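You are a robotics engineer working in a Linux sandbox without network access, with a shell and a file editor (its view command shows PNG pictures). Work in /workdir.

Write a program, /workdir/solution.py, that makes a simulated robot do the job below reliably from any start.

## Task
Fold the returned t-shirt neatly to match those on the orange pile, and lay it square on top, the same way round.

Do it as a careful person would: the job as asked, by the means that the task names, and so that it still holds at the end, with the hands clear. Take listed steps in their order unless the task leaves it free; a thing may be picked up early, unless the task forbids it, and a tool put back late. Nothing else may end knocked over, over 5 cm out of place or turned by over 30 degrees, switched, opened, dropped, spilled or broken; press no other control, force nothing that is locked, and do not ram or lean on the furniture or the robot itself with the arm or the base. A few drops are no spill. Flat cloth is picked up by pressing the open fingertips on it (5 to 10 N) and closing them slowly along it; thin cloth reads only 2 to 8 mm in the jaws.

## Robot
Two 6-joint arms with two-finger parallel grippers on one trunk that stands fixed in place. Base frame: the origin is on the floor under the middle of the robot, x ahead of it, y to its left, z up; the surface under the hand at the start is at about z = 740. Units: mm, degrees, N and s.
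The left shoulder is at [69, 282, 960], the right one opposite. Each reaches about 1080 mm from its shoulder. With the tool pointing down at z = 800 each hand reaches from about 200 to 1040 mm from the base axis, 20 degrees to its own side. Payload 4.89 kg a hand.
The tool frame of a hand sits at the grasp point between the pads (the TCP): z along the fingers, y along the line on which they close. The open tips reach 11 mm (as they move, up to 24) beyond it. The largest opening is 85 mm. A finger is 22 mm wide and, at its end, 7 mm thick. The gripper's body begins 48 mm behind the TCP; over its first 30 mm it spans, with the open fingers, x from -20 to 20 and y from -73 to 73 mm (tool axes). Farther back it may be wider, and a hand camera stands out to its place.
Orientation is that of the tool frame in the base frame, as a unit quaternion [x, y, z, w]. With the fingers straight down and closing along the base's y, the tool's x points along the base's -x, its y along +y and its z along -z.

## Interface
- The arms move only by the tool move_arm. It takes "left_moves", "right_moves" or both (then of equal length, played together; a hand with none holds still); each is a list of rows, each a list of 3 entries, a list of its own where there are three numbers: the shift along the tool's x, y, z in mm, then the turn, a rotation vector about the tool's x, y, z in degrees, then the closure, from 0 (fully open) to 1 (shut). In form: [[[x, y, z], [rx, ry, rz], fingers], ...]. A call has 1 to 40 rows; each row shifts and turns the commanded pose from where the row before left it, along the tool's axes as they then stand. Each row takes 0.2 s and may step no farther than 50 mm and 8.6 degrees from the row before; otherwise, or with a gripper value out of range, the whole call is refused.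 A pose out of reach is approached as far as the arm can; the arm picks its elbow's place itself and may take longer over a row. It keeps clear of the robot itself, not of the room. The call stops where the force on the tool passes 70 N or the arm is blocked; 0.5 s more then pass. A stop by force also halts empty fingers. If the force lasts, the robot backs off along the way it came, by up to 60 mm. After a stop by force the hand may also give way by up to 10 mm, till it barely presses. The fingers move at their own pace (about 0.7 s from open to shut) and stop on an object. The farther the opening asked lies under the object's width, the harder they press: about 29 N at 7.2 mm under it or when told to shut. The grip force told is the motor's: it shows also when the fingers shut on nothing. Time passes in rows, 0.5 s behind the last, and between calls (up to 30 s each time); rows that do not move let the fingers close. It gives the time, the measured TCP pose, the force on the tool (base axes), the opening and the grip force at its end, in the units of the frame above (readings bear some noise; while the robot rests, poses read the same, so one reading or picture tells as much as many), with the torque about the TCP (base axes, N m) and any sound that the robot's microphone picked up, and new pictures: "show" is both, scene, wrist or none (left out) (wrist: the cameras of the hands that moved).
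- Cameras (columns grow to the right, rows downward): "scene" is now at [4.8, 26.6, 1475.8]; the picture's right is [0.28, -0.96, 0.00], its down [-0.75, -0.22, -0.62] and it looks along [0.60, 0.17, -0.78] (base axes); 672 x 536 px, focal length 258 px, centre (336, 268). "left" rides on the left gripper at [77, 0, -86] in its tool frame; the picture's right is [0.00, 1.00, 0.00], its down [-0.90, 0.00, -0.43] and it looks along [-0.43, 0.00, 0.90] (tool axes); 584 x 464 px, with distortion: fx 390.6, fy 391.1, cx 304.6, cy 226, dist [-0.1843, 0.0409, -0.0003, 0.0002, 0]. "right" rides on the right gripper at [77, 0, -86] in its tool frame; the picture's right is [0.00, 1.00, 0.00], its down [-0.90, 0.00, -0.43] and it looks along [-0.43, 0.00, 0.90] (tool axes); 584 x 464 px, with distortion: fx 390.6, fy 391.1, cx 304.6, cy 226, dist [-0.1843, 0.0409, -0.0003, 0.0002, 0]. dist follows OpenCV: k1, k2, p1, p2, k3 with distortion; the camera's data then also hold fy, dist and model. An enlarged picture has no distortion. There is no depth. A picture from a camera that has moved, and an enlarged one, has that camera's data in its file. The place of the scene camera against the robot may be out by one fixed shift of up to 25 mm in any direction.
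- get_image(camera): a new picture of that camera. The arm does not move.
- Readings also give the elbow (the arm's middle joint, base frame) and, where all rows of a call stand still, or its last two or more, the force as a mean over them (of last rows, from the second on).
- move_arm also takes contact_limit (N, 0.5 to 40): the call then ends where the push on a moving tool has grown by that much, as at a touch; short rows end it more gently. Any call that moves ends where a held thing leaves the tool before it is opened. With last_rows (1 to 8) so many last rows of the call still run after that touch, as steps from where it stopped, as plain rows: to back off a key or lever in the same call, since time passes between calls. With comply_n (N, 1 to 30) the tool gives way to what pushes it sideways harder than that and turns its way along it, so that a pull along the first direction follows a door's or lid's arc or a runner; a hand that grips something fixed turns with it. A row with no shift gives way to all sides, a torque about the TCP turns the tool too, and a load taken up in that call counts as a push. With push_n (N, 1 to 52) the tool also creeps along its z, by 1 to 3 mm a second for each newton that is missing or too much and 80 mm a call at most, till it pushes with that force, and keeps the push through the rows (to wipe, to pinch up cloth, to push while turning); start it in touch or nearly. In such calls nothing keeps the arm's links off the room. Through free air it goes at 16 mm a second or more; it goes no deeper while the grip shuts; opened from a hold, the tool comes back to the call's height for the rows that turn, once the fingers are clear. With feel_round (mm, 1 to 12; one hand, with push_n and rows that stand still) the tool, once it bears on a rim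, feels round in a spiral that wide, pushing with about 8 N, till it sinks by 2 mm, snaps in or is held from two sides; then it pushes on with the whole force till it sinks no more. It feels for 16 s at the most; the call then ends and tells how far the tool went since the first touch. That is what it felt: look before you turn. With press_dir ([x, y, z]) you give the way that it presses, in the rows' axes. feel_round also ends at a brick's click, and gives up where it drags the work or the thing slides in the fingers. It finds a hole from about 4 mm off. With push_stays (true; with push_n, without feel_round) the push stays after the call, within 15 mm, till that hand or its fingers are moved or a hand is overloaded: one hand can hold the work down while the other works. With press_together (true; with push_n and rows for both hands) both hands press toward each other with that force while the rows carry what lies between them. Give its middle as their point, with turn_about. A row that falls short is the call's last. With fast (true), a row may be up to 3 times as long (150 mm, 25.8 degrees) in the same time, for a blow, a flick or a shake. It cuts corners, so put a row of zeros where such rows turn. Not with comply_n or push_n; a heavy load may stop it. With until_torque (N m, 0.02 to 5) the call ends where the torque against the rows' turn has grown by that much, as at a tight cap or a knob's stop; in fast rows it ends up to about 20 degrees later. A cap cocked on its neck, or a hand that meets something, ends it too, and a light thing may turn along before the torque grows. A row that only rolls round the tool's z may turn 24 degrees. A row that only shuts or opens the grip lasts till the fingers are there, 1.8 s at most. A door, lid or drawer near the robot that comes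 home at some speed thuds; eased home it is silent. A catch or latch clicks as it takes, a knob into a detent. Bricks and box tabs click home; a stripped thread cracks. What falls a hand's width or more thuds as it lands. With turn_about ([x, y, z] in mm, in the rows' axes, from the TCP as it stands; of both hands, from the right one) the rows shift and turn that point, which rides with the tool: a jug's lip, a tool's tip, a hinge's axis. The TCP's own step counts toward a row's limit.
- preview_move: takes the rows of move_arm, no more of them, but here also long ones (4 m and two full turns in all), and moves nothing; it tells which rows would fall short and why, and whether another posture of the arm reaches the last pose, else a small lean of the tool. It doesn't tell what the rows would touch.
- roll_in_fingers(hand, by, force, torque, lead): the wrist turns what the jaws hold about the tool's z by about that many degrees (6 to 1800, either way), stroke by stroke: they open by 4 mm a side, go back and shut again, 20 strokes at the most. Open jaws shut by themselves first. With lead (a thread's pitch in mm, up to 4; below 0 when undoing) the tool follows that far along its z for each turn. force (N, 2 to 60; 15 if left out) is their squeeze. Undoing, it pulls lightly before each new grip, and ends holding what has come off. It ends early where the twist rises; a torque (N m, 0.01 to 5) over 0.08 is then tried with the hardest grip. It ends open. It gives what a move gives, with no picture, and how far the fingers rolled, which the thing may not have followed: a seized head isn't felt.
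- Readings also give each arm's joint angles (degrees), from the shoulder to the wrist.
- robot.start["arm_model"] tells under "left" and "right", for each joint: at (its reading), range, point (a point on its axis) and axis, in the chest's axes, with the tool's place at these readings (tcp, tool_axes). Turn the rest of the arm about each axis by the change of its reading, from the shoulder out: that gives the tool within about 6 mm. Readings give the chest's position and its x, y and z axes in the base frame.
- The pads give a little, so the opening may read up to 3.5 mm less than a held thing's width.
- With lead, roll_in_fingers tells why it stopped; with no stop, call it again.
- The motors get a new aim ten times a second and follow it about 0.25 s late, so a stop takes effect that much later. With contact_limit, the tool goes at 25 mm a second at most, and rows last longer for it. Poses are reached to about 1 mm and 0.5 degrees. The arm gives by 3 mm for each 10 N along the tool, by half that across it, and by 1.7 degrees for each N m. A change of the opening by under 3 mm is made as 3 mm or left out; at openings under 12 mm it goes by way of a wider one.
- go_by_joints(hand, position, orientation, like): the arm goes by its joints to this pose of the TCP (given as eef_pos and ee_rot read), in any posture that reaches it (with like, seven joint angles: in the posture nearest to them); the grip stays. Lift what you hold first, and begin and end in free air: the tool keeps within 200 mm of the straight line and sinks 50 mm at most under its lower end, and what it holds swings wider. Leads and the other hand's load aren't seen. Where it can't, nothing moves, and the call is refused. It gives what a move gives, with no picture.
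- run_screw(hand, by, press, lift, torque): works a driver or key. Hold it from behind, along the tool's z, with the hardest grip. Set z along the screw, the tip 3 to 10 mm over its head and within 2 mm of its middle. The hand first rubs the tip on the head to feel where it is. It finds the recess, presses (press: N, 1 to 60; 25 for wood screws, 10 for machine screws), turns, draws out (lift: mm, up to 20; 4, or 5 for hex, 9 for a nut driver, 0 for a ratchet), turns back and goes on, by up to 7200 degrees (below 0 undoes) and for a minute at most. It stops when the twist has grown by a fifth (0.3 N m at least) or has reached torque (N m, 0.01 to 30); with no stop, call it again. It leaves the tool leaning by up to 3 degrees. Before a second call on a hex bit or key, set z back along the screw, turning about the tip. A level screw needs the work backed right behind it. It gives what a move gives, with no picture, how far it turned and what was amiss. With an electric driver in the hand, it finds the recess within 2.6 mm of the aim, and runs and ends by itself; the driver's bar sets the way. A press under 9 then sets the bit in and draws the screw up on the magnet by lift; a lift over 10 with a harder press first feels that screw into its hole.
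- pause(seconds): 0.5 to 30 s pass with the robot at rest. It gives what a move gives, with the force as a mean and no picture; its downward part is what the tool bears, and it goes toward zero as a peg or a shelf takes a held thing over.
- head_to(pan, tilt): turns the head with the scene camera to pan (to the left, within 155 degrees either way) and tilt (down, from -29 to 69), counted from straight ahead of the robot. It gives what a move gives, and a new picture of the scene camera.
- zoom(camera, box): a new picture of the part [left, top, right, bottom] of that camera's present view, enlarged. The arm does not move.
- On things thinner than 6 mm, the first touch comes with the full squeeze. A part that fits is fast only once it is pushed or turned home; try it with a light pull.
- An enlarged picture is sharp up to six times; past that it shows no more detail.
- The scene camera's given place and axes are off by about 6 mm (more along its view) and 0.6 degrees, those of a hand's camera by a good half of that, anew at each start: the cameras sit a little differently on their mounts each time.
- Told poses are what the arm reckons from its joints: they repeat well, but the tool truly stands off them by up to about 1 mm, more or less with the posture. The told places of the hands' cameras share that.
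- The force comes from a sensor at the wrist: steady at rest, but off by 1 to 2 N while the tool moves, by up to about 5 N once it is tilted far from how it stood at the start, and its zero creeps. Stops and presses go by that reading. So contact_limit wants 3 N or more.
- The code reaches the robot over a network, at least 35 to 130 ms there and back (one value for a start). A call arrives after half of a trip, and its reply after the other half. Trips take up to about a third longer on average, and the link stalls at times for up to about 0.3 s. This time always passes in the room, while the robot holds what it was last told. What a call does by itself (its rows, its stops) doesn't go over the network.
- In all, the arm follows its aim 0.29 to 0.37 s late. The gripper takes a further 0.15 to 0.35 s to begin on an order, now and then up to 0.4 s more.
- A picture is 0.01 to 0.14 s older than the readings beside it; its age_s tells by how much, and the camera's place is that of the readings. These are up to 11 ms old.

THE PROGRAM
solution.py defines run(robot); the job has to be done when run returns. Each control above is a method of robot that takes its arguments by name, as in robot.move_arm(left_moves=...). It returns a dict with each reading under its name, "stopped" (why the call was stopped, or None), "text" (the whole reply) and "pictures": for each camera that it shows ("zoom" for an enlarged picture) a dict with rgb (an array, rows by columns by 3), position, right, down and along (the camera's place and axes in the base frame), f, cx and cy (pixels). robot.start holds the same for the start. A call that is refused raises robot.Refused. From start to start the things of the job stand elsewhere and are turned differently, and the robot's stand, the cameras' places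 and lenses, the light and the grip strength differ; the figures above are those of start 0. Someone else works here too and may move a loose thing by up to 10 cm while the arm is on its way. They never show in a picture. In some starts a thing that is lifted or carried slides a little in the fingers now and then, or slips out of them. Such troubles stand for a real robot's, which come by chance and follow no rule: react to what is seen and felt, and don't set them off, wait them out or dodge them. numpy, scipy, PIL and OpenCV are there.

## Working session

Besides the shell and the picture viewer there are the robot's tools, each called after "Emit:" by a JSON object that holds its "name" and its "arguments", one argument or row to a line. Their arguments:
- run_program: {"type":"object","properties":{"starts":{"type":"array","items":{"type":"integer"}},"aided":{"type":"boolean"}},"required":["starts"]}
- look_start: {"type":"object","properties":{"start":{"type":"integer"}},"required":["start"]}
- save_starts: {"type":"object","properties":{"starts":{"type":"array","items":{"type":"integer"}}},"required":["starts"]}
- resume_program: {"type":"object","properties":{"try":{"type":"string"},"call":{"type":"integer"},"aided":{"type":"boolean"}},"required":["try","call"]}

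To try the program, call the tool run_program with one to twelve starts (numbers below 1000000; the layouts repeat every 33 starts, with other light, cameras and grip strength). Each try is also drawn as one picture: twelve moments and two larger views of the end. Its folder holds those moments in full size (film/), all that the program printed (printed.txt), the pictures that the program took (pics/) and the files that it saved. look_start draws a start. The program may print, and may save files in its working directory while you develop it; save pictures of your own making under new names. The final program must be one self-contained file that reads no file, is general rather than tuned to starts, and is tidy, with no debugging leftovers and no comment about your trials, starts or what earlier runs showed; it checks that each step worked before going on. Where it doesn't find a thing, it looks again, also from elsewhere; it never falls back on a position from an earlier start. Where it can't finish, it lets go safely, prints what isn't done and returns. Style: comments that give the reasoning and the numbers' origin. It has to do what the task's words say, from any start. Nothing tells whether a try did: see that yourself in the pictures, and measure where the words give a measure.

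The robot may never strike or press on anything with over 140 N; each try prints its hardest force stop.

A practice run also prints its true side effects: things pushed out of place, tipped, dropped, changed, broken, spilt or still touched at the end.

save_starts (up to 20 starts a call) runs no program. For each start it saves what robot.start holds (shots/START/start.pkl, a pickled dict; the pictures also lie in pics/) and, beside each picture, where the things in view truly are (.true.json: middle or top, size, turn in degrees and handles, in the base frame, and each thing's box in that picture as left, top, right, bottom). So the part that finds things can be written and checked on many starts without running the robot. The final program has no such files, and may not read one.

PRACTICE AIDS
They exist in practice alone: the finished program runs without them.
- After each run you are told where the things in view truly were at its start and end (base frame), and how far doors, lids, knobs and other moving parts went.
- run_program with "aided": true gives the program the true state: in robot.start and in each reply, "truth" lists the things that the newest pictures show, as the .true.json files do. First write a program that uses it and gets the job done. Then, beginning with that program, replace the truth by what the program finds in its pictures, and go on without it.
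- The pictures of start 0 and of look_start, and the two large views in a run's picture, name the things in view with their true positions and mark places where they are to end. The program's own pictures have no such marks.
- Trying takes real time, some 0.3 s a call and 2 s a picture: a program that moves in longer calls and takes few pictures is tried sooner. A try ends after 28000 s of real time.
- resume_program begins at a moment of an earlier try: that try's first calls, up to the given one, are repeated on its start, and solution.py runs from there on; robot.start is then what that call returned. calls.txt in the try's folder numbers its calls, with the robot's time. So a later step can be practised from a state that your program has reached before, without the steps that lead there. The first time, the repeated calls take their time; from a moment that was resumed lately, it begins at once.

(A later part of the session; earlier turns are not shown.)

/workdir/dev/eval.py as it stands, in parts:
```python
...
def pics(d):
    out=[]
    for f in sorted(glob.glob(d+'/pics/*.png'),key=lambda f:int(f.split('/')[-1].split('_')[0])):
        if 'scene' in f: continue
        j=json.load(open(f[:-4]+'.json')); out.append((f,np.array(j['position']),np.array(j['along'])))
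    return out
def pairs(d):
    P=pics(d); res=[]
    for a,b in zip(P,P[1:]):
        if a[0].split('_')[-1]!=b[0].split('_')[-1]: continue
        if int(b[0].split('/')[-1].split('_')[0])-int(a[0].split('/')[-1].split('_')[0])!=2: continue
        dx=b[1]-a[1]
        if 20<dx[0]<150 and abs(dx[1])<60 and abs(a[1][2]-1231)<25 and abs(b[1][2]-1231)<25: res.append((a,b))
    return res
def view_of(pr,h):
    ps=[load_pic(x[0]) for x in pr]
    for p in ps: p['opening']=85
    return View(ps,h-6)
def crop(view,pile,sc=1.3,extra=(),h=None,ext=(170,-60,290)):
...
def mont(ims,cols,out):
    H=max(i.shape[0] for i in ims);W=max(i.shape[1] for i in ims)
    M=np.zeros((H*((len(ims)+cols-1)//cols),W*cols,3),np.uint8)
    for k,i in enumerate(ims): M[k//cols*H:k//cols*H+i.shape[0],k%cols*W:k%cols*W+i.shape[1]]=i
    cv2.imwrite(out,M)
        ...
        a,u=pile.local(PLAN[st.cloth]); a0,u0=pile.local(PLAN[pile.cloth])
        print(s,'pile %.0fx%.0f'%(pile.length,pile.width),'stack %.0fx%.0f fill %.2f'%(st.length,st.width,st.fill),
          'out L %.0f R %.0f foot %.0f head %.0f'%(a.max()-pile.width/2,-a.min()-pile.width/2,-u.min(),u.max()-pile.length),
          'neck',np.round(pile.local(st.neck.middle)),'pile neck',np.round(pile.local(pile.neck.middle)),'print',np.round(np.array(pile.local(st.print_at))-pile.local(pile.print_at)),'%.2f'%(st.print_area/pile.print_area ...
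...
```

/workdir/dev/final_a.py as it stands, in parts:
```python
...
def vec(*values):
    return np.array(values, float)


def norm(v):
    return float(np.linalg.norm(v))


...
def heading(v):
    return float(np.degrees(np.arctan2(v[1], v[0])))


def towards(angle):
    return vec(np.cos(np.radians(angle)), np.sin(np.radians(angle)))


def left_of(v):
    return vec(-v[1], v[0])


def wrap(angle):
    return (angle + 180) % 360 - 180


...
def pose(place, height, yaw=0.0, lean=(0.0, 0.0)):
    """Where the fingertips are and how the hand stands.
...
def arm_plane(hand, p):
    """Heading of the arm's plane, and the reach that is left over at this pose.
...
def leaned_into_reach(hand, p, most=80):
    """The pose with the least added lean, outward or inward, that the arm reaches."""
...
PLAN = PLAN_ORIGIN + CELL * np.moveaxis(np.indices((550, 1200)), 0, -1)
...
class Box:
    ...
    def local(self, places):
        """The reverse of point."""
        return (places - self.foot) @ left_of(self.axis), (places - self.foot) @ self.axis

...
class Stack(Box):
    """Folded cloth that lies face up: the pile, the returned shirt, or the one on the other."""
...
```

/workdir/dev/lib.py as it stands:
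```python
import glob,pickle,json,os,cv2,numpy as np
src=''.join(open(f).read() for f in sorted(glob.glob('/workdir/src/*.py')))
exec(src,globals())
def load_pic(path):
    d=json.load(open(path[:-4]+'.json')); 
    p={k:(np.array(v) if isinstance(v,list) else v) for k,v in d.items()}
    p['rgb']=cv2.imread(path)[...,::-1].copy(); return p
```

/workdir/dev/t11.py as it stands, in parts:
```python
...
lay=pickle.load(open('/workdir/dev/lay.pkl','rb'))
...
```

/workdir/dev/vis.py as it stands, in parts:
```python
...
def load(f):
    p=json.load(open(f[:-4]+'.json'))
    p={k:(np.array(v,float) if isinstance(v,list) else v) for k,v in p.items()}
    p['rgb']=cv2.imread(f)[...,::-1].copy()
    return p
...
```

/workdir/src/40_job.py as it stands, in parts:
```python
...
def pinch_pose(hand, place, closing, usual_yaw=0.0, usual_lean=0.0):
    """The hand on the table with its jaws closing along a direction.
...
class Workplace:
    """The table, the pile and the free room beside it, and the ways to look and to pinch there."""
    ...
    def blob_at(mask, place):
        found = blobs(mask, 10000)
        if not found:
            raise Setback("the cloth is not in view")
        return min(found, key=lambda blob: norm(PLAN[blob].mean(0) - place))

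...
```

View /workdir/out/a.png

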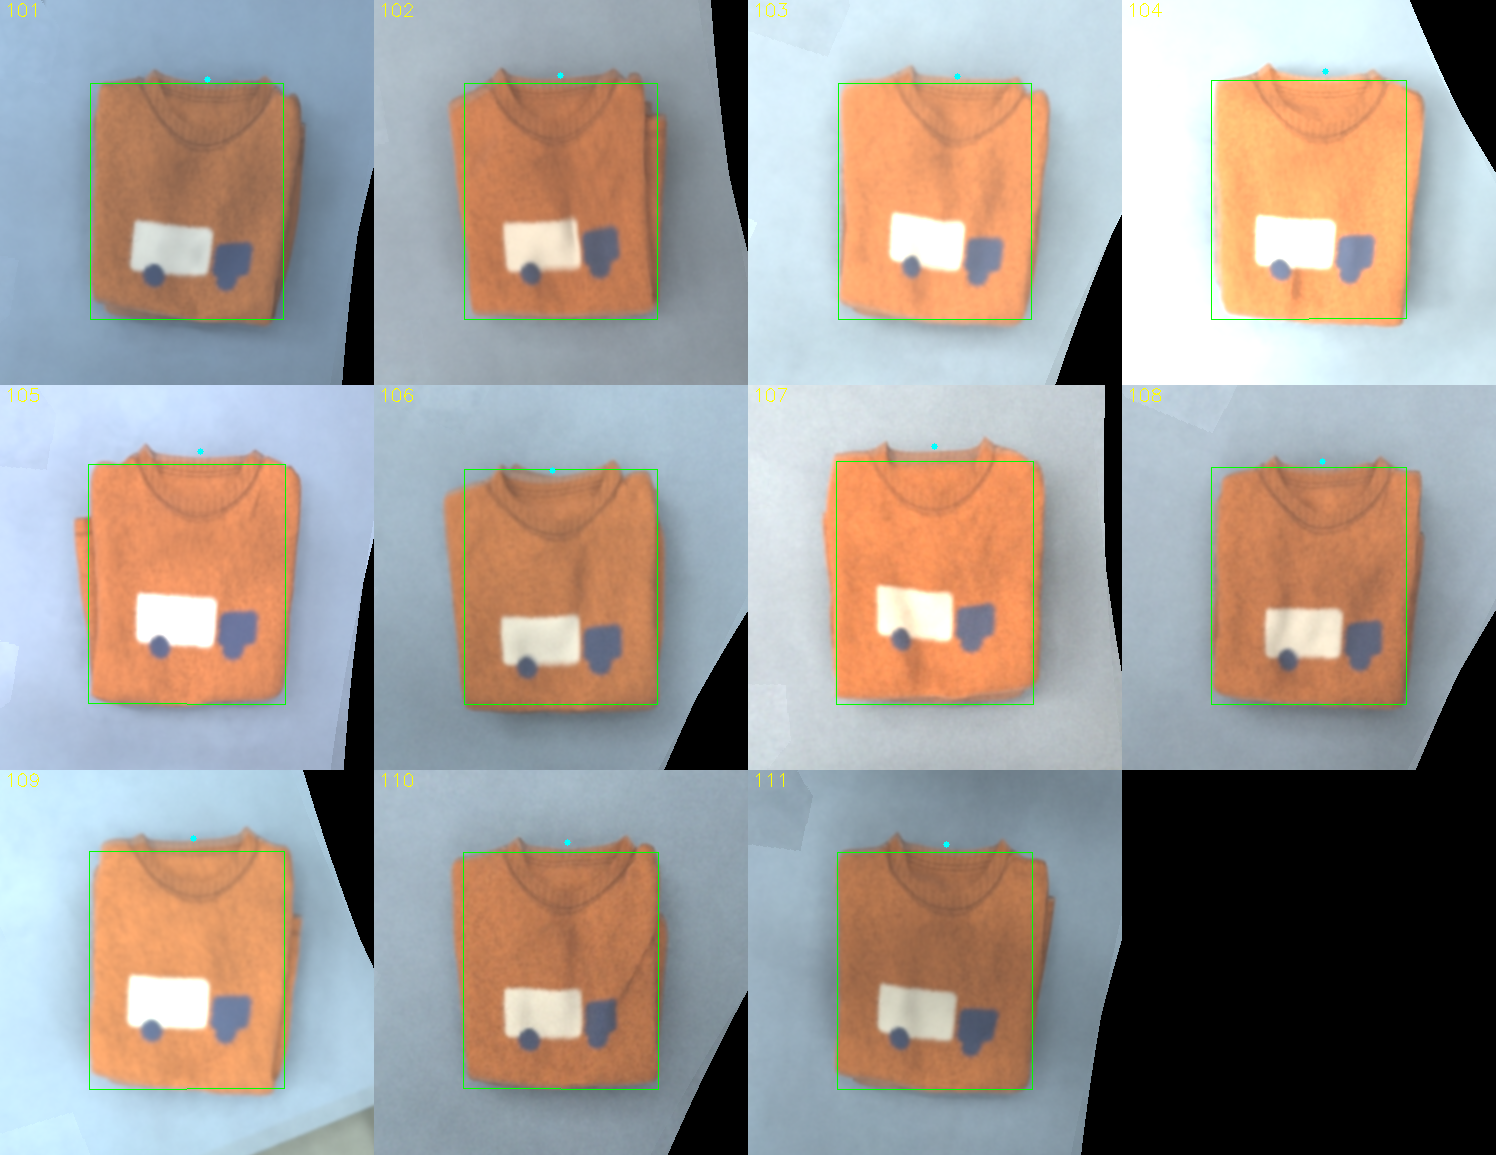

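```bash
cd /workdir; cat > dev/e100.py <<'E'
import sys; sys.path.insert(0,'dev')
from eval import *
d='runs/046_start100'; prs=pairs(d)
c=vec(840,-588); H=42
for p in prs: print(p[0][0].split('/')[-1],p[0][1].round(),p[1][1].round())
E
python3 dev/e100.py
```

```text
018_right.png [ 763. -592. 1233.] [ 890. -590. 1233.]
176_right.png [ 561.    5. 1231.] [ 688.   -4. 1228.]
180_right.png [ 765. -592. 1231.] [ 890. -590. 1233.]
194_right.png [ 763. -593. 1232.] [ 890. -590. 1232.]
207_right.png [ 763. -592. 1232.] [ 890. -590. 1232.]
229_right.png [ 765. -593. 1232.] [ 889. -590. 1233.]
437_right.png [ 5.500e+02 -1.000e+00  1.232e+03] [ 684.   -6. 1229.]
441_right.png [ 766. -592. 1235.] [ 889. -590. 1234.]
450_right.png [ 762. -144. 1231.] [ 823. -168. 1227.]
454_right.png [ 763. -593. 1231.] [ 890. -589. 1233.]
466_right.png [ 764. -594. 1231.] [ 890. -590. 1233.]
479_right.png [ 763. -592. 1232.] [ 891. -589. 1233.]
487_right.png [ 766. -593. 1232.] [ 890. -588. 1233.]
687_right.png [5.450e+02 1.000e+00 1.233e+03] [ 679.   -3. 1229.]
691_right.png [ 764. -594. 1234.] [ 890. -589. 1233.]
699_right.png [ 761. -142. 1232.] [ 822. -166. 1226.]
703_right.png [ 765. -592. 1232.] [ 890. -588. 1233.]
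716_right.png [ 763. -593. 1232.] [ 890. -589. 1233.]
728_right.png [ 764. -592. 1231.] [ 889. -590. 1234.]
740_right.png [ 764. -592. 1232.] [ 890. -589. 1233.]
748_right.png [ 765. -593. 1231.] [ 890. -589. 1234.]
959_right.png [ 558.    0. 1233.] [ 688.   -4. 1229.]
963_right.png [ 764. -593. 1231.] [ 891. -588. 1234.]
976_right.png [ 764. -594. 1230.] [ 890. -588. 1234.]
988_right.png [ 765. -593. 1233.] [ 890. -590. 1233.]
1000_right.png [ 764. -594. 1229.] [ 890. -590. 1233.]
1008_right.png [ 765. -594. 1230.] [ 890. -589. 1234.]
1231_right.png [ 553.   -6. 1233.] [ 686.  -12. 1230.]
1235_right.png [ 766. -594. 1231.] [ 890. -589. 1233.]
1243_right.png [ 764. -146. 1233.] [ 823. -170. 1227.]
1247_right.png [ 763. -593. 1232.] [ 891. -588. 1234.]
1260_right.png [ 763. -594. 1232.] [ 891. -590. 1233.]
1272_right.png [ 765. -592. 1231.] [ 890. -590. 1234.]
1280_right.png [ 767. -593. 1231.] [ 889. -589. 1234.]
1463_right.png [ 540.  -14. 1232.] [ 677.  -17. 1231.]
1467_right.png [ 766. -593. 1233.] [ 890. -588. 1233.]
1475_right.png [ 760. -150. 1233.] [ 825. -173. 1226.]
1483_right.png [ 764. -593. 1232.] [ 890. -589. 1233.]
1667_right.png [ 566.   -2. 1232.] [ 694.  -12. 1227.]
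1671_right.png [ 764. -593. 1230.] [ 890. -588. 1234.]
1679_right.png [ 768. -149. 1231.] [ 826. -171. 1228.]
1683_right.png [ 764. -592. 1232.] [ 889. -589. 1234.]
1708_right.png [ 764. -593. 1231.] [ 889. -589. 1234.]
1716_right.png [ 765. -594. 1230.] [ 889. -589. 1234.]
```

```bash
cd /workdir; cat > dev/e100.py <<'E'
import sys; sys.path.insert(0,'dev')
from eval import *
d='runs/046_start100'; prs=pairs(d); P=pics(d)
c=vec(840,-588); H=42
byn={int(p[0][0].split('/')[-1].split('_')[0]):p for p in prs}
num=[int(p[0].split('/')[-1].split('_')[0]) for p in P]
v=view_of(byn[18],H); pile=Stack(v,Workplace.blob_at(v.cloth,c),H)
print(pile.centre,heading(pile.axis),pile.length,pile.width)
ims=[]
for pre,post in ((194,207),(466,479),(728,740),(988,1000),(1260,1272),(1683,1708)):
    # pictures between
    btw=[P[i] for i in range(len(P)) if pre-9<num[i]<post]
    print([(b[0].split('/')[-1],b[1][:2].round()) for b in btw])
    b=[P[i] for i in range(len(P)) if num[i]<pre][-2:]
    v1=view_of(b,27)
    im=crop(v1,pile,h=21,sc=0.9,ext=(170,150,560)); cv2.putText(im,str(pre),(4,16),0,0.6,(0,255,255),1); ims.append(im)
    v2=view_of(byn[post],H+27); st=Stack(v2,Workplace.blob_at(v2.cloth,c),H+27)
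    a,u=pile.local(PLAN[st.cloth])
    print(post,'stack %.0fx%.0f fill %.2f'%(st.length,st.width,st.fill),'out L %.0f R %.0f foot %.0f head %.0f'%(a.max()-pile.width/2,-a.min()-pile.width/2,-u.min(),u.max()-pile.length),'neck',np.round(pile.local(st.neck.middle)))
    im=crop(v2,pile,extra=[st.neck.middle],h=H+21,sc=0.9,ext=(170,-80,330)); cv2.putText(im,str(post),(4,16),0,0.6,(0,255,255),1); ims.append(im)
mont(ims[0::2]+ims[1::2],6,'out/a.png')
E
python3 dev/e100.py
```

```text
[ 834.26449512 -583.88491064] 11.562252825384236 211.6464742684309 173.89542108957224
[('189_right.png', array([ 768., -145.])), ('192_right.png', array([ 824., -170.])), ('194_right.png', array([ 763., -593.])), ('196_right.png', array([ 890., -590.])), ('203_right.png', array([ 910., -511.])), ('205_right.png', array([ 917., -498.]))]
207 stack 198x163 fill 0.93 out L -5 R -4 foot -2 head -9 neck [  0. 201.]
[('462_right.png', array([ 910., -510.])), ('464_right.png', array([ 916., -497.])), ('466_right.png', array([ 764., -594.])), ('468_right.png', array([ 890., -590.])), ('470_right.png', array([ 965., -430.]))]
479 stack 226x184 fill 0.90 out L 34 R -3 foot 4 head 22 neck [ 43. 220.]
[('720_right.png', array([ 965., -430.])), ('728_right.png', array([ 764., -592.])), ('730_right.png', array([ 889., -590.]))]
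740 stack 218x182 fill 0.94 out L 28 R -2 foot 2 head 16 neck [ 24. 221.]
[('984_right.png', array([ 910., -511.])), ('986_right.png', array([ 917., -498.])), ('988_right.png', array([ 765., -593.])), ('990_right.png', array([ 890., -590.])), ('992_right.png', array([ 966., -428.]))]
1000 stack 222x180 fill 0.91 out L 29 R -2 foot 9 head 17 neck [ 30. 219.]
[('1256_right.png', array([ 910., -512.])), ('1258_right.png', array([ 917., -497.])), ('1260_right.png', array([ 763., -594.])), ('1262_right.png', array([ 891., -590.])), ('1264_right.png', array([ 962., -433.]))]
1272 stack 226x181 fill 0.90 out L 31 R -3 foot -3 head 25 neck [ 34. 224.]
[('1679_right.png', array([ 768., -149.])), ('1681_right.png', array([ 826., -171.])), ('1683_right.png', array([ 764., -592.])), ('1685_right.png', array([ 889., -589.])), ('1691_right.png', array([ 909., -513.])), ('1693_right.png', array([ 916., -498.])), ('1695_right.png', array([ 763., -594.])), ('1698_right.png', array([ 890., -589.])), ('1700_right.png', array([ 964., -432.]))]
1708 stack 232x189 fill 0.87 out L 35 R -4 foot 16 head 20 neck [ 58. 208.]
```

View /workdir/out/a.png

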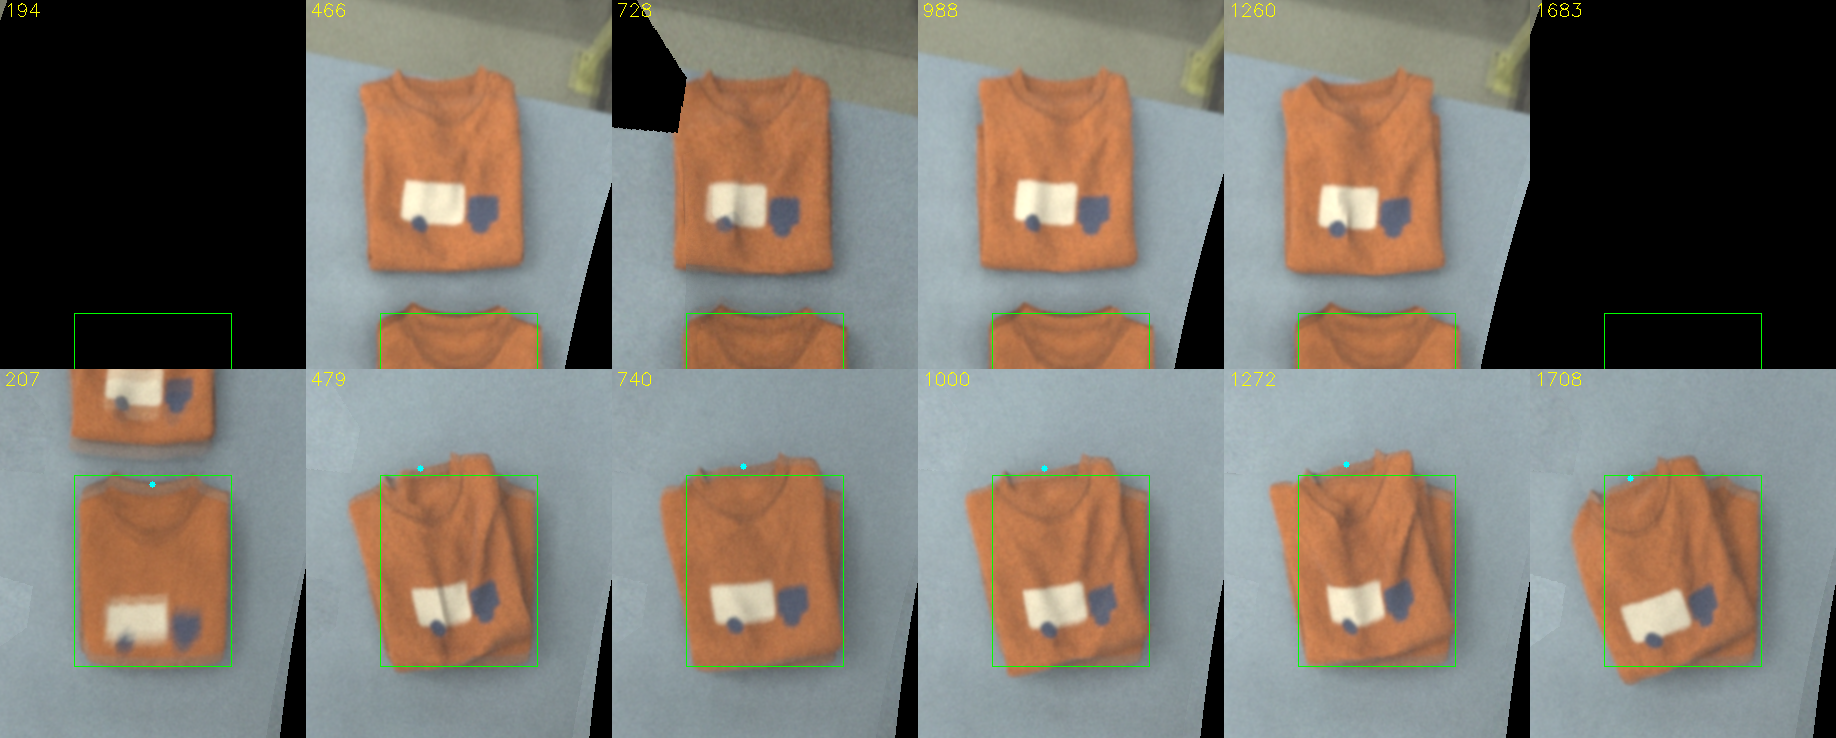

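```bash
cd /workdir; cat dev/t11.py; cat dev/layouts.py; python3 -c "
import pickle; L=pickle.load(open('dev/lay.pkl','rb')); print(type(L)); 
for k in (L if isinstance(L,dict) else range(len(L))): print(k,L[k])" | cut -c1-250; cat runs/046_start100/pics/470_right.json
```

```text
exec(open('/workdir/dev/lib.py').read())
def log(*a): pass
def log_call(*a): pass
lay=pickle.load(open('/workdir/dev/lay.pkl','rb'))
lay.update({15:[412,1112,880,-320,854,467,179],16:[262,960,450,-750,555,-369,-28],13:[410,1110,400,-800,695,-473,5],18:[410,1110,300,-900,675,-618,-13],29:[410,1110,300,-900,641,-667,-27],99:[514,1210,358,-840,845,-700,0],98:[514,1210,358,-840,800,-750,-30]})
class FB(Stack):
    def __init__(s,c,ang,L,W,h=42):
        s.axis=towards(ang); s.length=L; s.width=W; s.foot=np.array(c,float)-s.axis*L/2; s.centre=np.array(c,float); s.height=h; s.view=None
class FR:
    def head_to(s,**k): pass
class FA:
    def __init__(s): s.pose={}; s.log=[]; s.reading={}
    def move(s,paths,**k):
        for h,ps in paths.items():
            for p in np.atleast_2d(ps):
                q=leaned_into_reach(h,p); s.pose[h]=p
                if h==s.h: s.log.append((int(norm(q[4:]-p[4:])),int(norm(q[4:])),int(q[3]-arm_plane(h,q)[0])))
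        return True
for s,(near,far,l,r,px,py,pa) in sorted(lay.items()):
    pl=Workplace.__new__(Workplace); pl.robot=FR(); pl.near,pl.far=near,far; pl.ends={'left':l,'right':r}; pl.front=max(near,390.)
    pl.pile=FB((px,py),pa,218,180); pl.carrier='left' if py>0 else 'right'; pl.choose_work_place()
    pl.arms=FA(); pl.arms.h=pl.carrier; pl.picture=lambda h:None; pl.release=lambda h:None
    pl.pinch=lambda g,*a,**k:pl.arms.move({h:[raised(p,100),p] for h,(p,_) in g.items()})
    st=Stacking(pl,19); pile=pl.pile; behind=pile.point(0,pile.length+st.GAP+112); pk=FB(behind,pa,224,184); out=[]
    c=pk.corners(); out.append('over %d'%max(c[:,0].max()-far,near-c[:,0].min(),c[:,1].max()-l,r-c[:,1].min()))
    for name,f in (('slide',lambda:st.slide(FB((pl.front+250,(py+pl.middle)/2),pa+4,224,184),[behind+250*SIDE[OTHER[pl.carrier]]*vec(0,1),behind],-4)),('look',lambda:[pl.look_down(pl.carrier,behind+(x,0)) for x in (-70,70)]),('draw',lambda:st.draw_on(pk)),('pat',st.pat)):
        pl.arms.log=[]
        try: f(); a=np.array(pl.arms.log); out.append('%s add %d lean %d roll %d..%d'%(name,a[:,0].max(),a[:,1].max(),a[:,2].min(),a[:,2].max()))
        except Setback as e: out.append(name+' FAIL')
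    print(s,behind.round(),' | '.join(out))
import pickle,cv2,numpy as np,json
def project(p,P):
    d=P-p['position']; z=d@p['along']; x=d@p['right']/z; y=d@p['down']/z
    if 'dist' in p and p['dist'] is not None:
        k=p['dist']; r2=np.minimum(x*x+y*y,2.0); s=1+k[0]*r2+k[1]*r2*r2
        x,y=x*s,y*s
    u=p['cx']+p['f']*x; v=p['cy']+p.get('fy',p['f'])*y
    u[z<1]=-1
    return u,v
ims=[]
for s in range(33):
    d=pickle.load(open(f'shots/{s}/start.pkl','rb'))
    res=5
    X,Y=np.meshgrid(np.arange(1400,100,-res),np.arange(1000,-1200,-res),indexing='ij')
    P=np.stack([X,Y,np.full(X.shape,740)],-1).astype(float)
    p=d['pictures']['scene']
    u,v=project(p,P)
    im=cv2.remap(p['rgb'][...,::-1],u.astype('f4'),v.astype('f4'),cv2.INTER_LINEAR)
    for y,c in ((420,(0,255,0)),(-420,(0,0,255))):
        cv2.circle(im,((1000-y)//res,(1400-60)//res),925//res,c,1)
    cv2.putText(im,str(s),(5,25),0,0.8,(0,255,255),2)
    ims.append(im)
while len(ims)%4: ims.append(ims[0]*0)
M=np.vstack([np.hstack(ims[i:i+4]) for i in range(0,len(ims),4)])
cv2.imwrite('out/a.png',M)
<class 'dict'>
0 [358.0, 1068.0, 414.0, -796.0, 703.0, -439.0, 31.5]
1 [514.0, 1210.0, 358.0, -840.0, 843.0, -589.0, 11.5]
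10 [410.0, 1108.0, 260.0, -936.0, 602.0, -672.0, -22.2]
12 [338.0, 1036.0, 836.0, -358.0, 735.0, 566.0, -167.6]
14 [456.0, 1158.0, 252.0, -930.0, 754.0, -699.0, 32.1]
17 [312.0, 1010.0, 314.0, -882.0, 556.0, -686.0, 30.2]
2 [508.0, 1220.0, 420.0, -790.0, 777.0, -570.0, 9.6]
22 [460.0, 1158.0, 210.0, -980.0, 666.0, -651.0, -8.4]
27 [368.0, 1060.0, 298.0, -894.0, 570.0, -702.0, 24.2]
4 [414.0, 1106.0, 304.0, -888.0, 733.0, -599.0, 23.5]
9 [312.0, 1010.0, 108.0, -1086.0, 581.0, -895.0, 27.1]
30 [460.0, 1162.0, 360.0, -842.0, 649.0, -479.0, 5.6]
11 [514.0, 1208.0, 310.0, -888.0, 788.0, -567.0, 28.5]
19 [312.0, 1008.0, 258.0, -934.0, 501.0, -646.0, -31.1]
24 [364.0, 1056.0, 362.0, -838.0, 549.0, -513.0, 18.0]
3 [308.0, 1012.0, 110.0, -1084.0, 596.0, -844.0, -10.4]
7 [358.0, 1060.0, 408.0, -776.0, 689.0, -438.0, 28.2]
{"position": [964.8, -430.5, 919.3], "right": [0.972, 0.2324, 0.0337], "down": [0.1422, -0.6965, 0.7034], "along": [0.1869, -0.6789, -0.7101], "f": 390.6, "cx": 304.6, "cy": 226.0, "fy": 391.1, "dist": [-0.1843, 0.0409, -0.0003, 0.0002, 0], "model": "radial", "age_s": 0.028}# notes (dev only)
```

```bash
cd /workdir; ls shots/1 shots/1/pics; cat shots/1/pics/*scene.true.json | head -c 1500; echo; cat shots/11/pics/*scene.true.json | head -c 1500
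```

```text
shots/1:
pics
start.pkl

shots/1/pics:
000_left.json
000_left.png
000_left.true.json
000_right.json
000_right.png
000_right.true.json
000_scene.json
000_scene.png
000_scene.true.json
{"time_s": 0.0, "things": [{"name": "returned t-shirt", "centre": [812.0, 62.0, 762.0], "corners": [[709.0, 83.0, 746.0], [831.0, -74.0, 773.0], [904.0, 157.0, 747.0], [756.0, 170.0, 764.0]], "top_z": 803.0, "own_corners": [[766.0, 68.0, 741.0], [810.0, 46.0, 762.0], [712.0, 100.0, 743.0], [804.0, -18.0, 741.0]], "lies_open": 0.24, "neck": [883.0, 167.0, 744.0], "box": [364, 208, 449, 258]}]}
{"time_s": 0.0, "things": [{"name": "returned t-shirt", "centre": [742.0, 16.0, 762.0], "corners": [[659.0, 81.0, 746.0], [700.0, -115.0, 773.0], [867.0, 61.0, 747.0], [739.0, 137.0, 764.0]], "top_z": 803.0, "own_corners": [[704.0, 42.0, 741.0], [734.0, 3.0, 762.0], [669.0, 94.0, 743.0], [700.0, -53.0, 741.0]], "lies_open": 0.24, "neck": [852.0, 79.0, 744.0], "box": [288, 238, 355, 279]}, {"name": "folded orange t-shirt", "centre": [786.0, -564.0, 771.0], "size": [189.0, 229.0, 21.0], "yaw": -61.0, "tilt": 0, "foot_top_z": [761.0, 782.0], "box": [431, 225, 498, 268]}, {"name": "folded orange t-shirt", "centre": [792.0, -560.0, 750.0], "size": [189.0, 229.0, 21.0], "yaw": -64.0, "tilt": 0, "foot_top_z": [738.0, 762.0], "box": [428, 237, 493, 271]}]}
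```

```bash
cd /workdir; cat > dev/t13.py <<'E'
exec(open('/workdir/dev/lib.py').read())
lay=pickle.load(open('/workdir/dev/lay.pkl','rb'))
piles={}
for s in range(33):
    for f in glob.glob(f'shots/{s}/pics/*.true.json'):
        for t in json.load(open(f))['things']:
            if t['name'].startswith('folded') and t['centre'][2]>765: piles[s]=(t['centre'][0],t['centre'][1],wrap(t['yaw']+90))
for s,v in lay.items():
    if s not in piles: piles[s]=tuple(v[4:])
pickle.dump(piles,open('dev/piles.pkl','wb'))
for s in range(33):
    if s not in piles: print(s,'unknown'); continue
    x,y,a=piles[s]; hand='left' if y>0 else 'right'; ax=towards(a)
    spot=vec(x,y)+ax*(107+52+9)
    yaw=arm_plane(hand,pose((x,y),0))[0]
    p0=pose(spot,0,a+90); pl,sp=arm_plane(hand,p0)
    p=pinch_pose(hand,spot,ax,yaw); q=leaned_into_reach(hand,p0)
    print(s,(x,y,round(a)),spot.round(),'plane %.0f spare %.0f'%(pl,sp),'yaw %.0f'%p[3],'side lean %.0f along %.0f'%(p[4:]@left_of(ax),p[4:]@ax),'radial %.0f'%norm(q[4:]))
E
python3 dev/t13.py
```

```text
0 (703.0, -439.0, 32) [ 846. -351.] plane -5 spare 137 yaw -58 side lean 0 along 0 radial 0
1 (843.0, -589.0, 12) [1008. -556.] plane -16 spare -32 yaw -78 side lean -31 along 2 radial 10
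2 (779.0, -575.0, 10) [ 944. -546.] plane -17 spare 32 yaw -80 side lean 0 along 0 radial 0
3 (598.0, -839.0, -10) [ 763. -868.] plane -42 spare 92 yaw -100 side lean 0 along 0 radial 0
4 (733.0, -599.0, 24) [ 887. -532.] plane -17 spare 91 yaw -66 side lean 0 along 0 radial 0
5 unknown
6 unknown
7 (695.0, -441.0, 28) [ 843. -362.] plane -6 spare 141 yaw -62 side lean 0 along 0 radial 0
8 unknown
9 (581.0, -895.0, 27) [ 731. -818.] plane -41 spare 147 yaw -63 side lean 0 along 0 radial 0
10 (602.0, -672.0, -22) [ 758. -735.] plane -34 spare 161 yaw -112 side lean 0 along 0 radial 0
11 (786.0, -564.0, 29) [ 933. -483.] plane -13 spare 50 yaw -61 side lean 0 along 0 radial 0
12 (735.0, 566.0, -168) [571. 530.] plane 27 spare 409 yaw 102 side lean 0 along 0 radial 0
13 (695.0, -473.0, 5) [ 862. -458.] plane -12 spare 123 yaw -85 side lean 0 along 0 radial 0
14 (754.0, -699.0, 32) [ 896. -610.] plane -22 spare 68 yaw -58 side lean 0 along 0 radial 0
15 unknown
16 (555.0, -369.0, -28) [ 703. -448.] plane -14 spare 285 yaw 62 side lean 0 along 0 radial 0
17 (556.0, -686.0, 30) [ 701. -601.] plane -27 spare 262 yaw -60 side lean 0 along 0 radial 0
18 (675.0, -618.0, -13) [ 839. -656.] plane -26 spare 113 yaw -103 side lean 0 along 0 radial 0
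19 (504.0, -644.0, -31) [ 648. -731.] plane -39 spare 263 yaw -121 side lean 0 along 0 radial 0
20 unknown
21 unknown
22 (670.0, -655.0, -8) [ 836. -678.] plane -28 spare 108 yaw -98 side lean 0 along 0 radial 0
23 unknown
24 (549.0, -513.0, 18) [ 709. -461.] plane -15 spare 279 yaw -72 side lean 0 along 0 radial 0
25 unknown
26 (575.0, -646.0, -7) [ 742. -666.] plane -30 spare 203 yaw -97 side lean 0 along 0 radial 0
27 (570.0, -702.0, 24) [ 723. -633.] plane -29 spare 231 yaw -66 side lean 0 along 0 radial 0
28 (690.0, -640.0, -9) [ 856. -666.] plane -26 spare 93 yaw -99 side lean 0 along 0 radial 0
29 (641.0, -667.0, -27) [ 791. -743.] plane -33 spare 127 yaw -117 side lean 0 along 0 radial 0
30 (647.0, -480.0, 6) [ 814. -462.] plane -13 spare 172 yaw -84 side lean 0 along 0 radial 0
31 unknown
32 unknown
```

```bash
cd /workdir; cat build.sh; ls src; cat src/70*; grep -n "def pinch_pose" -A20 src/*; sed -n 150,215p runs/046_start100/calls.txt; cat dev/callno.py
```

```text
#!/bin/bash
# build.sh [final]
cd /workdir
if [ "$1" = final ]; then cat src/[0-8]*.py | grep -v '#DBG' > solution.py; else cat src/*.py > solution.py; fi
python3 -c "import ast;ast.parse(open('solution.py').read())" && wc -l solution.py
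00_head.py
10_arms.py
20_vision.py
30_shirt.py
40_job.py
50_spread.py
60_fold.py
70_stack.py
80_run.py
90_dev.py
95_opt.py

# ---------------------------------------------------------------- onto the pile

class Stacking:
    """Brings the packet onto the pile with the one hand that reaches it.

    Hanging free from one pinch, the packet would buckle and its sides would swing open. So it is
    slid over the table till it lies in line behind the pile's collar end, and drawn over that end
    by the middle of its fold: every layer then trails, and nothing can catch on the pile.
    """
    GAP = 52.0  # behind the pile: 24 for an open finger, and the lower shirts stick out by up to 22
    THICKNESS = 27.0  # of the packet, at the print

    def __init__(self, place, limit):
        self.place = place
        self.limit = limit  # for the errors of size and of place
        self.arms = place.arms
        self.hand = place.carrier

    def look_at_packet(self, near):
        packet = self.place.look_at_stack(near, self.THICKNESS)
        log_packet(self.place, packet, "packet")  #DBG
        flaw = packet.flaw(self.place.pile, self.limit) if packet else "does not show its chest"
        if flaw and DEV.get("lenient") and packet: log("FLAW", flaw); flaw = None  #DBG
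        if flaw:
            raise Setback(f"the folded shirt {flaw}")
        return packet

    def slide(self, packet, way, turn):
        """Press lightly on the packet, and take its middle along a list of places.

        Cloth slides more easily on the table than on cloth, so it moves as one piece. It makes
        the turn on the first leg.
        """
        hand, arms = self.hand, self.arms
        # The fingers stand a little toward the fold, which spares reach behind a far pile.
        way = np.array(way) - 22 * self.place.pile.axis
        if abs(turn) > 30:
            # Starting half the turn back keeps the wrist's roll in the middle of its range.
            end = pose(way[-1], 0, turn / 2)
        else:
            # With the jaws square to the arm, the hand can lean out and keep both tips down.
            plane = arm_plane(hand, pose(way[-1], 0))[0]
            end = pinch_pose(hand, way[-1], left_of(towards(plane)), plane)
        start = pose(packet.centre - 22 * packet.axis, 0, end[3] - turn,
                     norm(end[4:]) * towards(heading(end[4:]) - turn))
        arms.move({hand: [raised(start, 150), raised(start, 40)]}, opening=85.0)
        if not arms.move({hand: raised(start, -20)}, step=5, contact_limit=3):
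            raise Setback("the fingers met no table")
        path = [pose(spot, arms.pose[hand][2], end[3], end[4:]) for spot in way]
        arms.move({hand: path}, step=25)
        arms.move({hand: raised(path[-1], 120)})

    def track(self, up):
        """A place on the line along which the packet is drawn, so far from the pile's foot.

        A drawn packet trails about 2 degrees to the right, so the line slants as much to the left.
        """
        return self.place.pile.point(up / 30, up)

    def line_up(self, packet):
        """Slide the packet behind the pile, and look at both again till they are in line."""
        place = self.place
        for _ in range(6):
            if not place.follow_pile():
                raise Setback("the pile is not to be seen as it was")
            pile = place.pile
            behind = self.track(pile.length + self.GAP + packet.length / 2)
            aside = pile.local(packet.centre)[0]
            turn = wrap(heading(pile.axis) - heading(packet.axis))
            log("off", np.round(np.subtract(pile.local(packet.centre), pile.local(behind))), "turn %.1f" % turn)  #DBG
            if norm(packet.centre - behind) < 14 and abs(turn) < 6:
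                return packet
            # From beside its place, the packet passes clear of the pile's corner.
            beside = behind + np.clip(aside, -pile.width - 70, pile.width + 70) * left_of(pile.axis)
            way = [(packet.centre + beside) / 2] if abs(turn) > 30 else [beside, behind]
            self.slide(packet, way, turn)
            packet = self.look_at_packet(way[-1])
        raise Setback("the folded shirt does not slide into place")

    def easy_yaw(self):
        """The yaw at which the wrist, over the pile, is in the middle of its roll."""
        return arm_plane(self.hand, pose(self.place.pile.centre, 0))[0]

    def draw_on(self, packet):
        place, hand, pile = self.place, self.hand, self.place.pile
        grip = pinch_pose(hand, packet.point(2, 9), packet.axis, self.easy_yaw())
        place.pinch({hand: (grip, packet.axis)}, packet.view, thickness=pile.height)
        yaw = grip[3] + wrap(heading(pile.axis) - heading(packet.axis))
        # At 80 mm the corners of the fold, which droop by 50, pass well over the pile. The hand
        # comes down on an arc about the collar end, which keeps the packet taut. Its fingers end
        # pointing back, so that the fold unrolls forward when it is let go.
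        stations = ((pile.length + self.GAP - 10, 80, 0), (170, 80, 0), (80, 80, 15), (42, 48, 28),
                    (15, 18, 35))
        path = [pose(self.track(up), pile.height + height, yaw, lean * pile.axis)
                for up, height, lean in stations]
        if DEV.get("film"): path = draw_film(place, path)  #DBG
        self.arms.move({hand: path}, step=25)
        place.release([hand])

    def pat(self):
        """Press the folds flat with the open fingertips; the cloth keeps most of the crease."""
        hand, pile = self.hand, self.place.pile
        rim = pile.width / 2 - 10
        # The tips are 85 mm apart and 22 wide. The lines run from the fold to the shoulders, and
        # in the middle up to the collar.
        spots = [(across, up) for across, top in ((-50, 155), (50, 155), (-20, 131), (20, 131),
                                                  (-rim, 155), (rim, 155))
                 for up in range(58, top, 24)] + [(0, 58)]
        path = []
        for spot in spots:
            p = pinch_pose(hand, pile.point(*spot), pile.axis, self.easy_yaw())
            # Open tips end 11 mm short of shut ones: just the thickness of the pressed packet.
            path += [raised(p, pile.height + height) for height in (40, -2, -2, 40)]
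        self.arms.move({hand: raised(path[0], 60)}, opening=85.0)
        self.arms.move({hand: path + [raised(path[-1], 60)]}, step=25)

    def look_at_pile(self, limit):
        """The shirt on the pile. Raises a setback unless it lies there within the limit."""
        pile = self.place.pile
        stack = self.place.look_at_stack(pile.centre, pile.height + self.THICKNESS)
        log_stack(self.place, stack)  #DBG
        if not stack or stack.axis @ pile.axis < 0.9:
            raise Setback("the shirt does not lie on the pile the way the others do")
        # All are of one colour, so their joint outline tells whether the edges agree. The neck
        # also shows an edge that lies too far in.
        neck_aside = abs(pile.local(stack.neck.middle)[0])
        if max(pile.overhang(stack.cloth) - MARGIN / 2, neck_aside) > limit:
            raise Setback("the shirt is not square on the pile")
        return stack

    def stack(self, near):
        self.draw_on(self.line_up(self.look_at_packet(near)))
        # Pressing still moves the edges by a few mm.
        self.look_at_pile(self.limit + 5)
        self.pat()
        flaw = self.look_at_pile(self.limit).flaw(self.place.pile, self.limit)
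        if flaw:
            raise Setback(f"the shirt on the pile {flaw}")
        side_view(self.place)  #DBG
src/40_job.py:8:def pinch_pose(hand, place, closing, usual_yaw=0.0, usual_lean=0.0):
src/40_job.py-9-    """The hand on the table with its jaws closing along a direction.
src/40_job.py-10-
src/40_job.py-11-    Both fingertips should touch, so it leans about the closing line, by 30 degrees at most,
src/40_job.py-12-    which keeps the camera off the table. Any other way it leans only a little, and only if it must.
src/40_job.py-13-    """
src/40_job.py-14-    plane = arm_plane(hand, pose(place, 0))[0]
src/40_job.py-15-    yaws = [heading(closing) + turn for turn in (-270, -90, 90, 270)]
src/40_job.py-16-    # The wrist rolls by 175 degrees either way from the arm's plane.
src/40_job.py-17-    yaw = min((y for y in yaws if abs(y - plane) < 150), key=lambda y: abs(y - usual_yaw))
src/40_job.py-18-    poses = [pose(place, 0, yaw, angle * left_of(closing))
src/40_job.py-19-             for angle in sorted(range(-30, 31, 2), key=lambda angle: abs(angle - usual_lean))]
src/40_job.py-20-    for p in poses:
src/40_job.py-21-        if in_reach(hand, p):
src/40_job.py-22-            return p
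src/40_job.py-23-    return leaned_into_reach(hand, max(poses, key=lambda p: arm_plane(hand, p)[1]), most=12)
src/40_job.py-24-
src/40_job.py-25-
src/40_job.py-26-def raised(p, by):
src/40_job.py-27-    return p + (0, 0, by, 0, 0, 0)
src/40_job.py-28-
150 291.1 s move_arm
151 291.2 s get_image
152 296.0 s move_arm
153 298.9 s move_arm
154 303.8 s move_arm
155 305.2 s move_arm
156 310.3 s move_arm
157 310.5 s get_image
158 311.7 s move_arm
159 311.9 s get_image
160 315.2 s move_arm
161 315.4 s get_image
162 316.8 s move_arm
163 316.9 s get_image
164 321.2 s move_arm
165 324.1 s move_arm
166 329.1 s move_arm
167 330.5 s move_arm
168 334.2 s move_arm
169 334.4 s get_image
170 335.4 s move_arm
171 335.5 s get_image
172 338.0 s move_arm
173 338.1 s get_image
174 339.9 s move_arm
175 340.0 s get_image
176 345.5 s move_arm
177 345.7 s get_image
178 347.1 s move_arm
179 350.1 s move_arm
180 352.3 s move_arm
181 356.7 s move_arm
182 358.5 s move_arm
183 360.0 s move_arm
184 365.3 s move_arm
185 365.4 s get_image
186 367.0 s move_arm
187 367.2 s get_image
188 369.0 s move_arm
189 370.3 s move_arm
190 371.5 s move_arm
191 373.9 s move_arm
192 375.7 s move_arm
193 375.8 s get_image
194 377.4 s move_arm
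195 377.6 s get_image
196 381.1 s move_arm
197 381.2 s get_image
198 381.4 s get_image
199 384.9 s move_arm
200 385.1 s get_image
201 387.6 s move_arm
202 387.7 s get_image
203 391.4 s move_arm
204 391.6 s get_image
205 395.1 s move_arm
206 399.6 s move_arm
207 401.0 s move_arm
208 404.2 s move_arm
209 404.3 s get_image
210 406.8 s move_arm
211 406.9 s get_image
212 409.0 s move_arm
213 412.9 s move_arm
214 415.1 s move_arm
215 417.8 s move_arm
import sys,re
run,name=sys.argv[1],sys.argv[2]
import glob
for d in sorted(glob.glob(f'/workdir/runs/{run}_start*'),key=lambda d:int(d.split('start')[1])):
    ts=[int(m[1]) for m in re.finditer(r'view v\d+_%s t=(\d+)'%name,open(d+'/log.txt').read())]
    if not ts: continue
    calls=[l.split() for l in open(d+'/calls.txt')]
    c=min((c for c in calls if c[3]=='move_arm'),key=lambda c:abs(float(c[1])-ts[-1]))
    print(d.split('/')[-1],c[0],'t',c[1],end='; ')
print()
```

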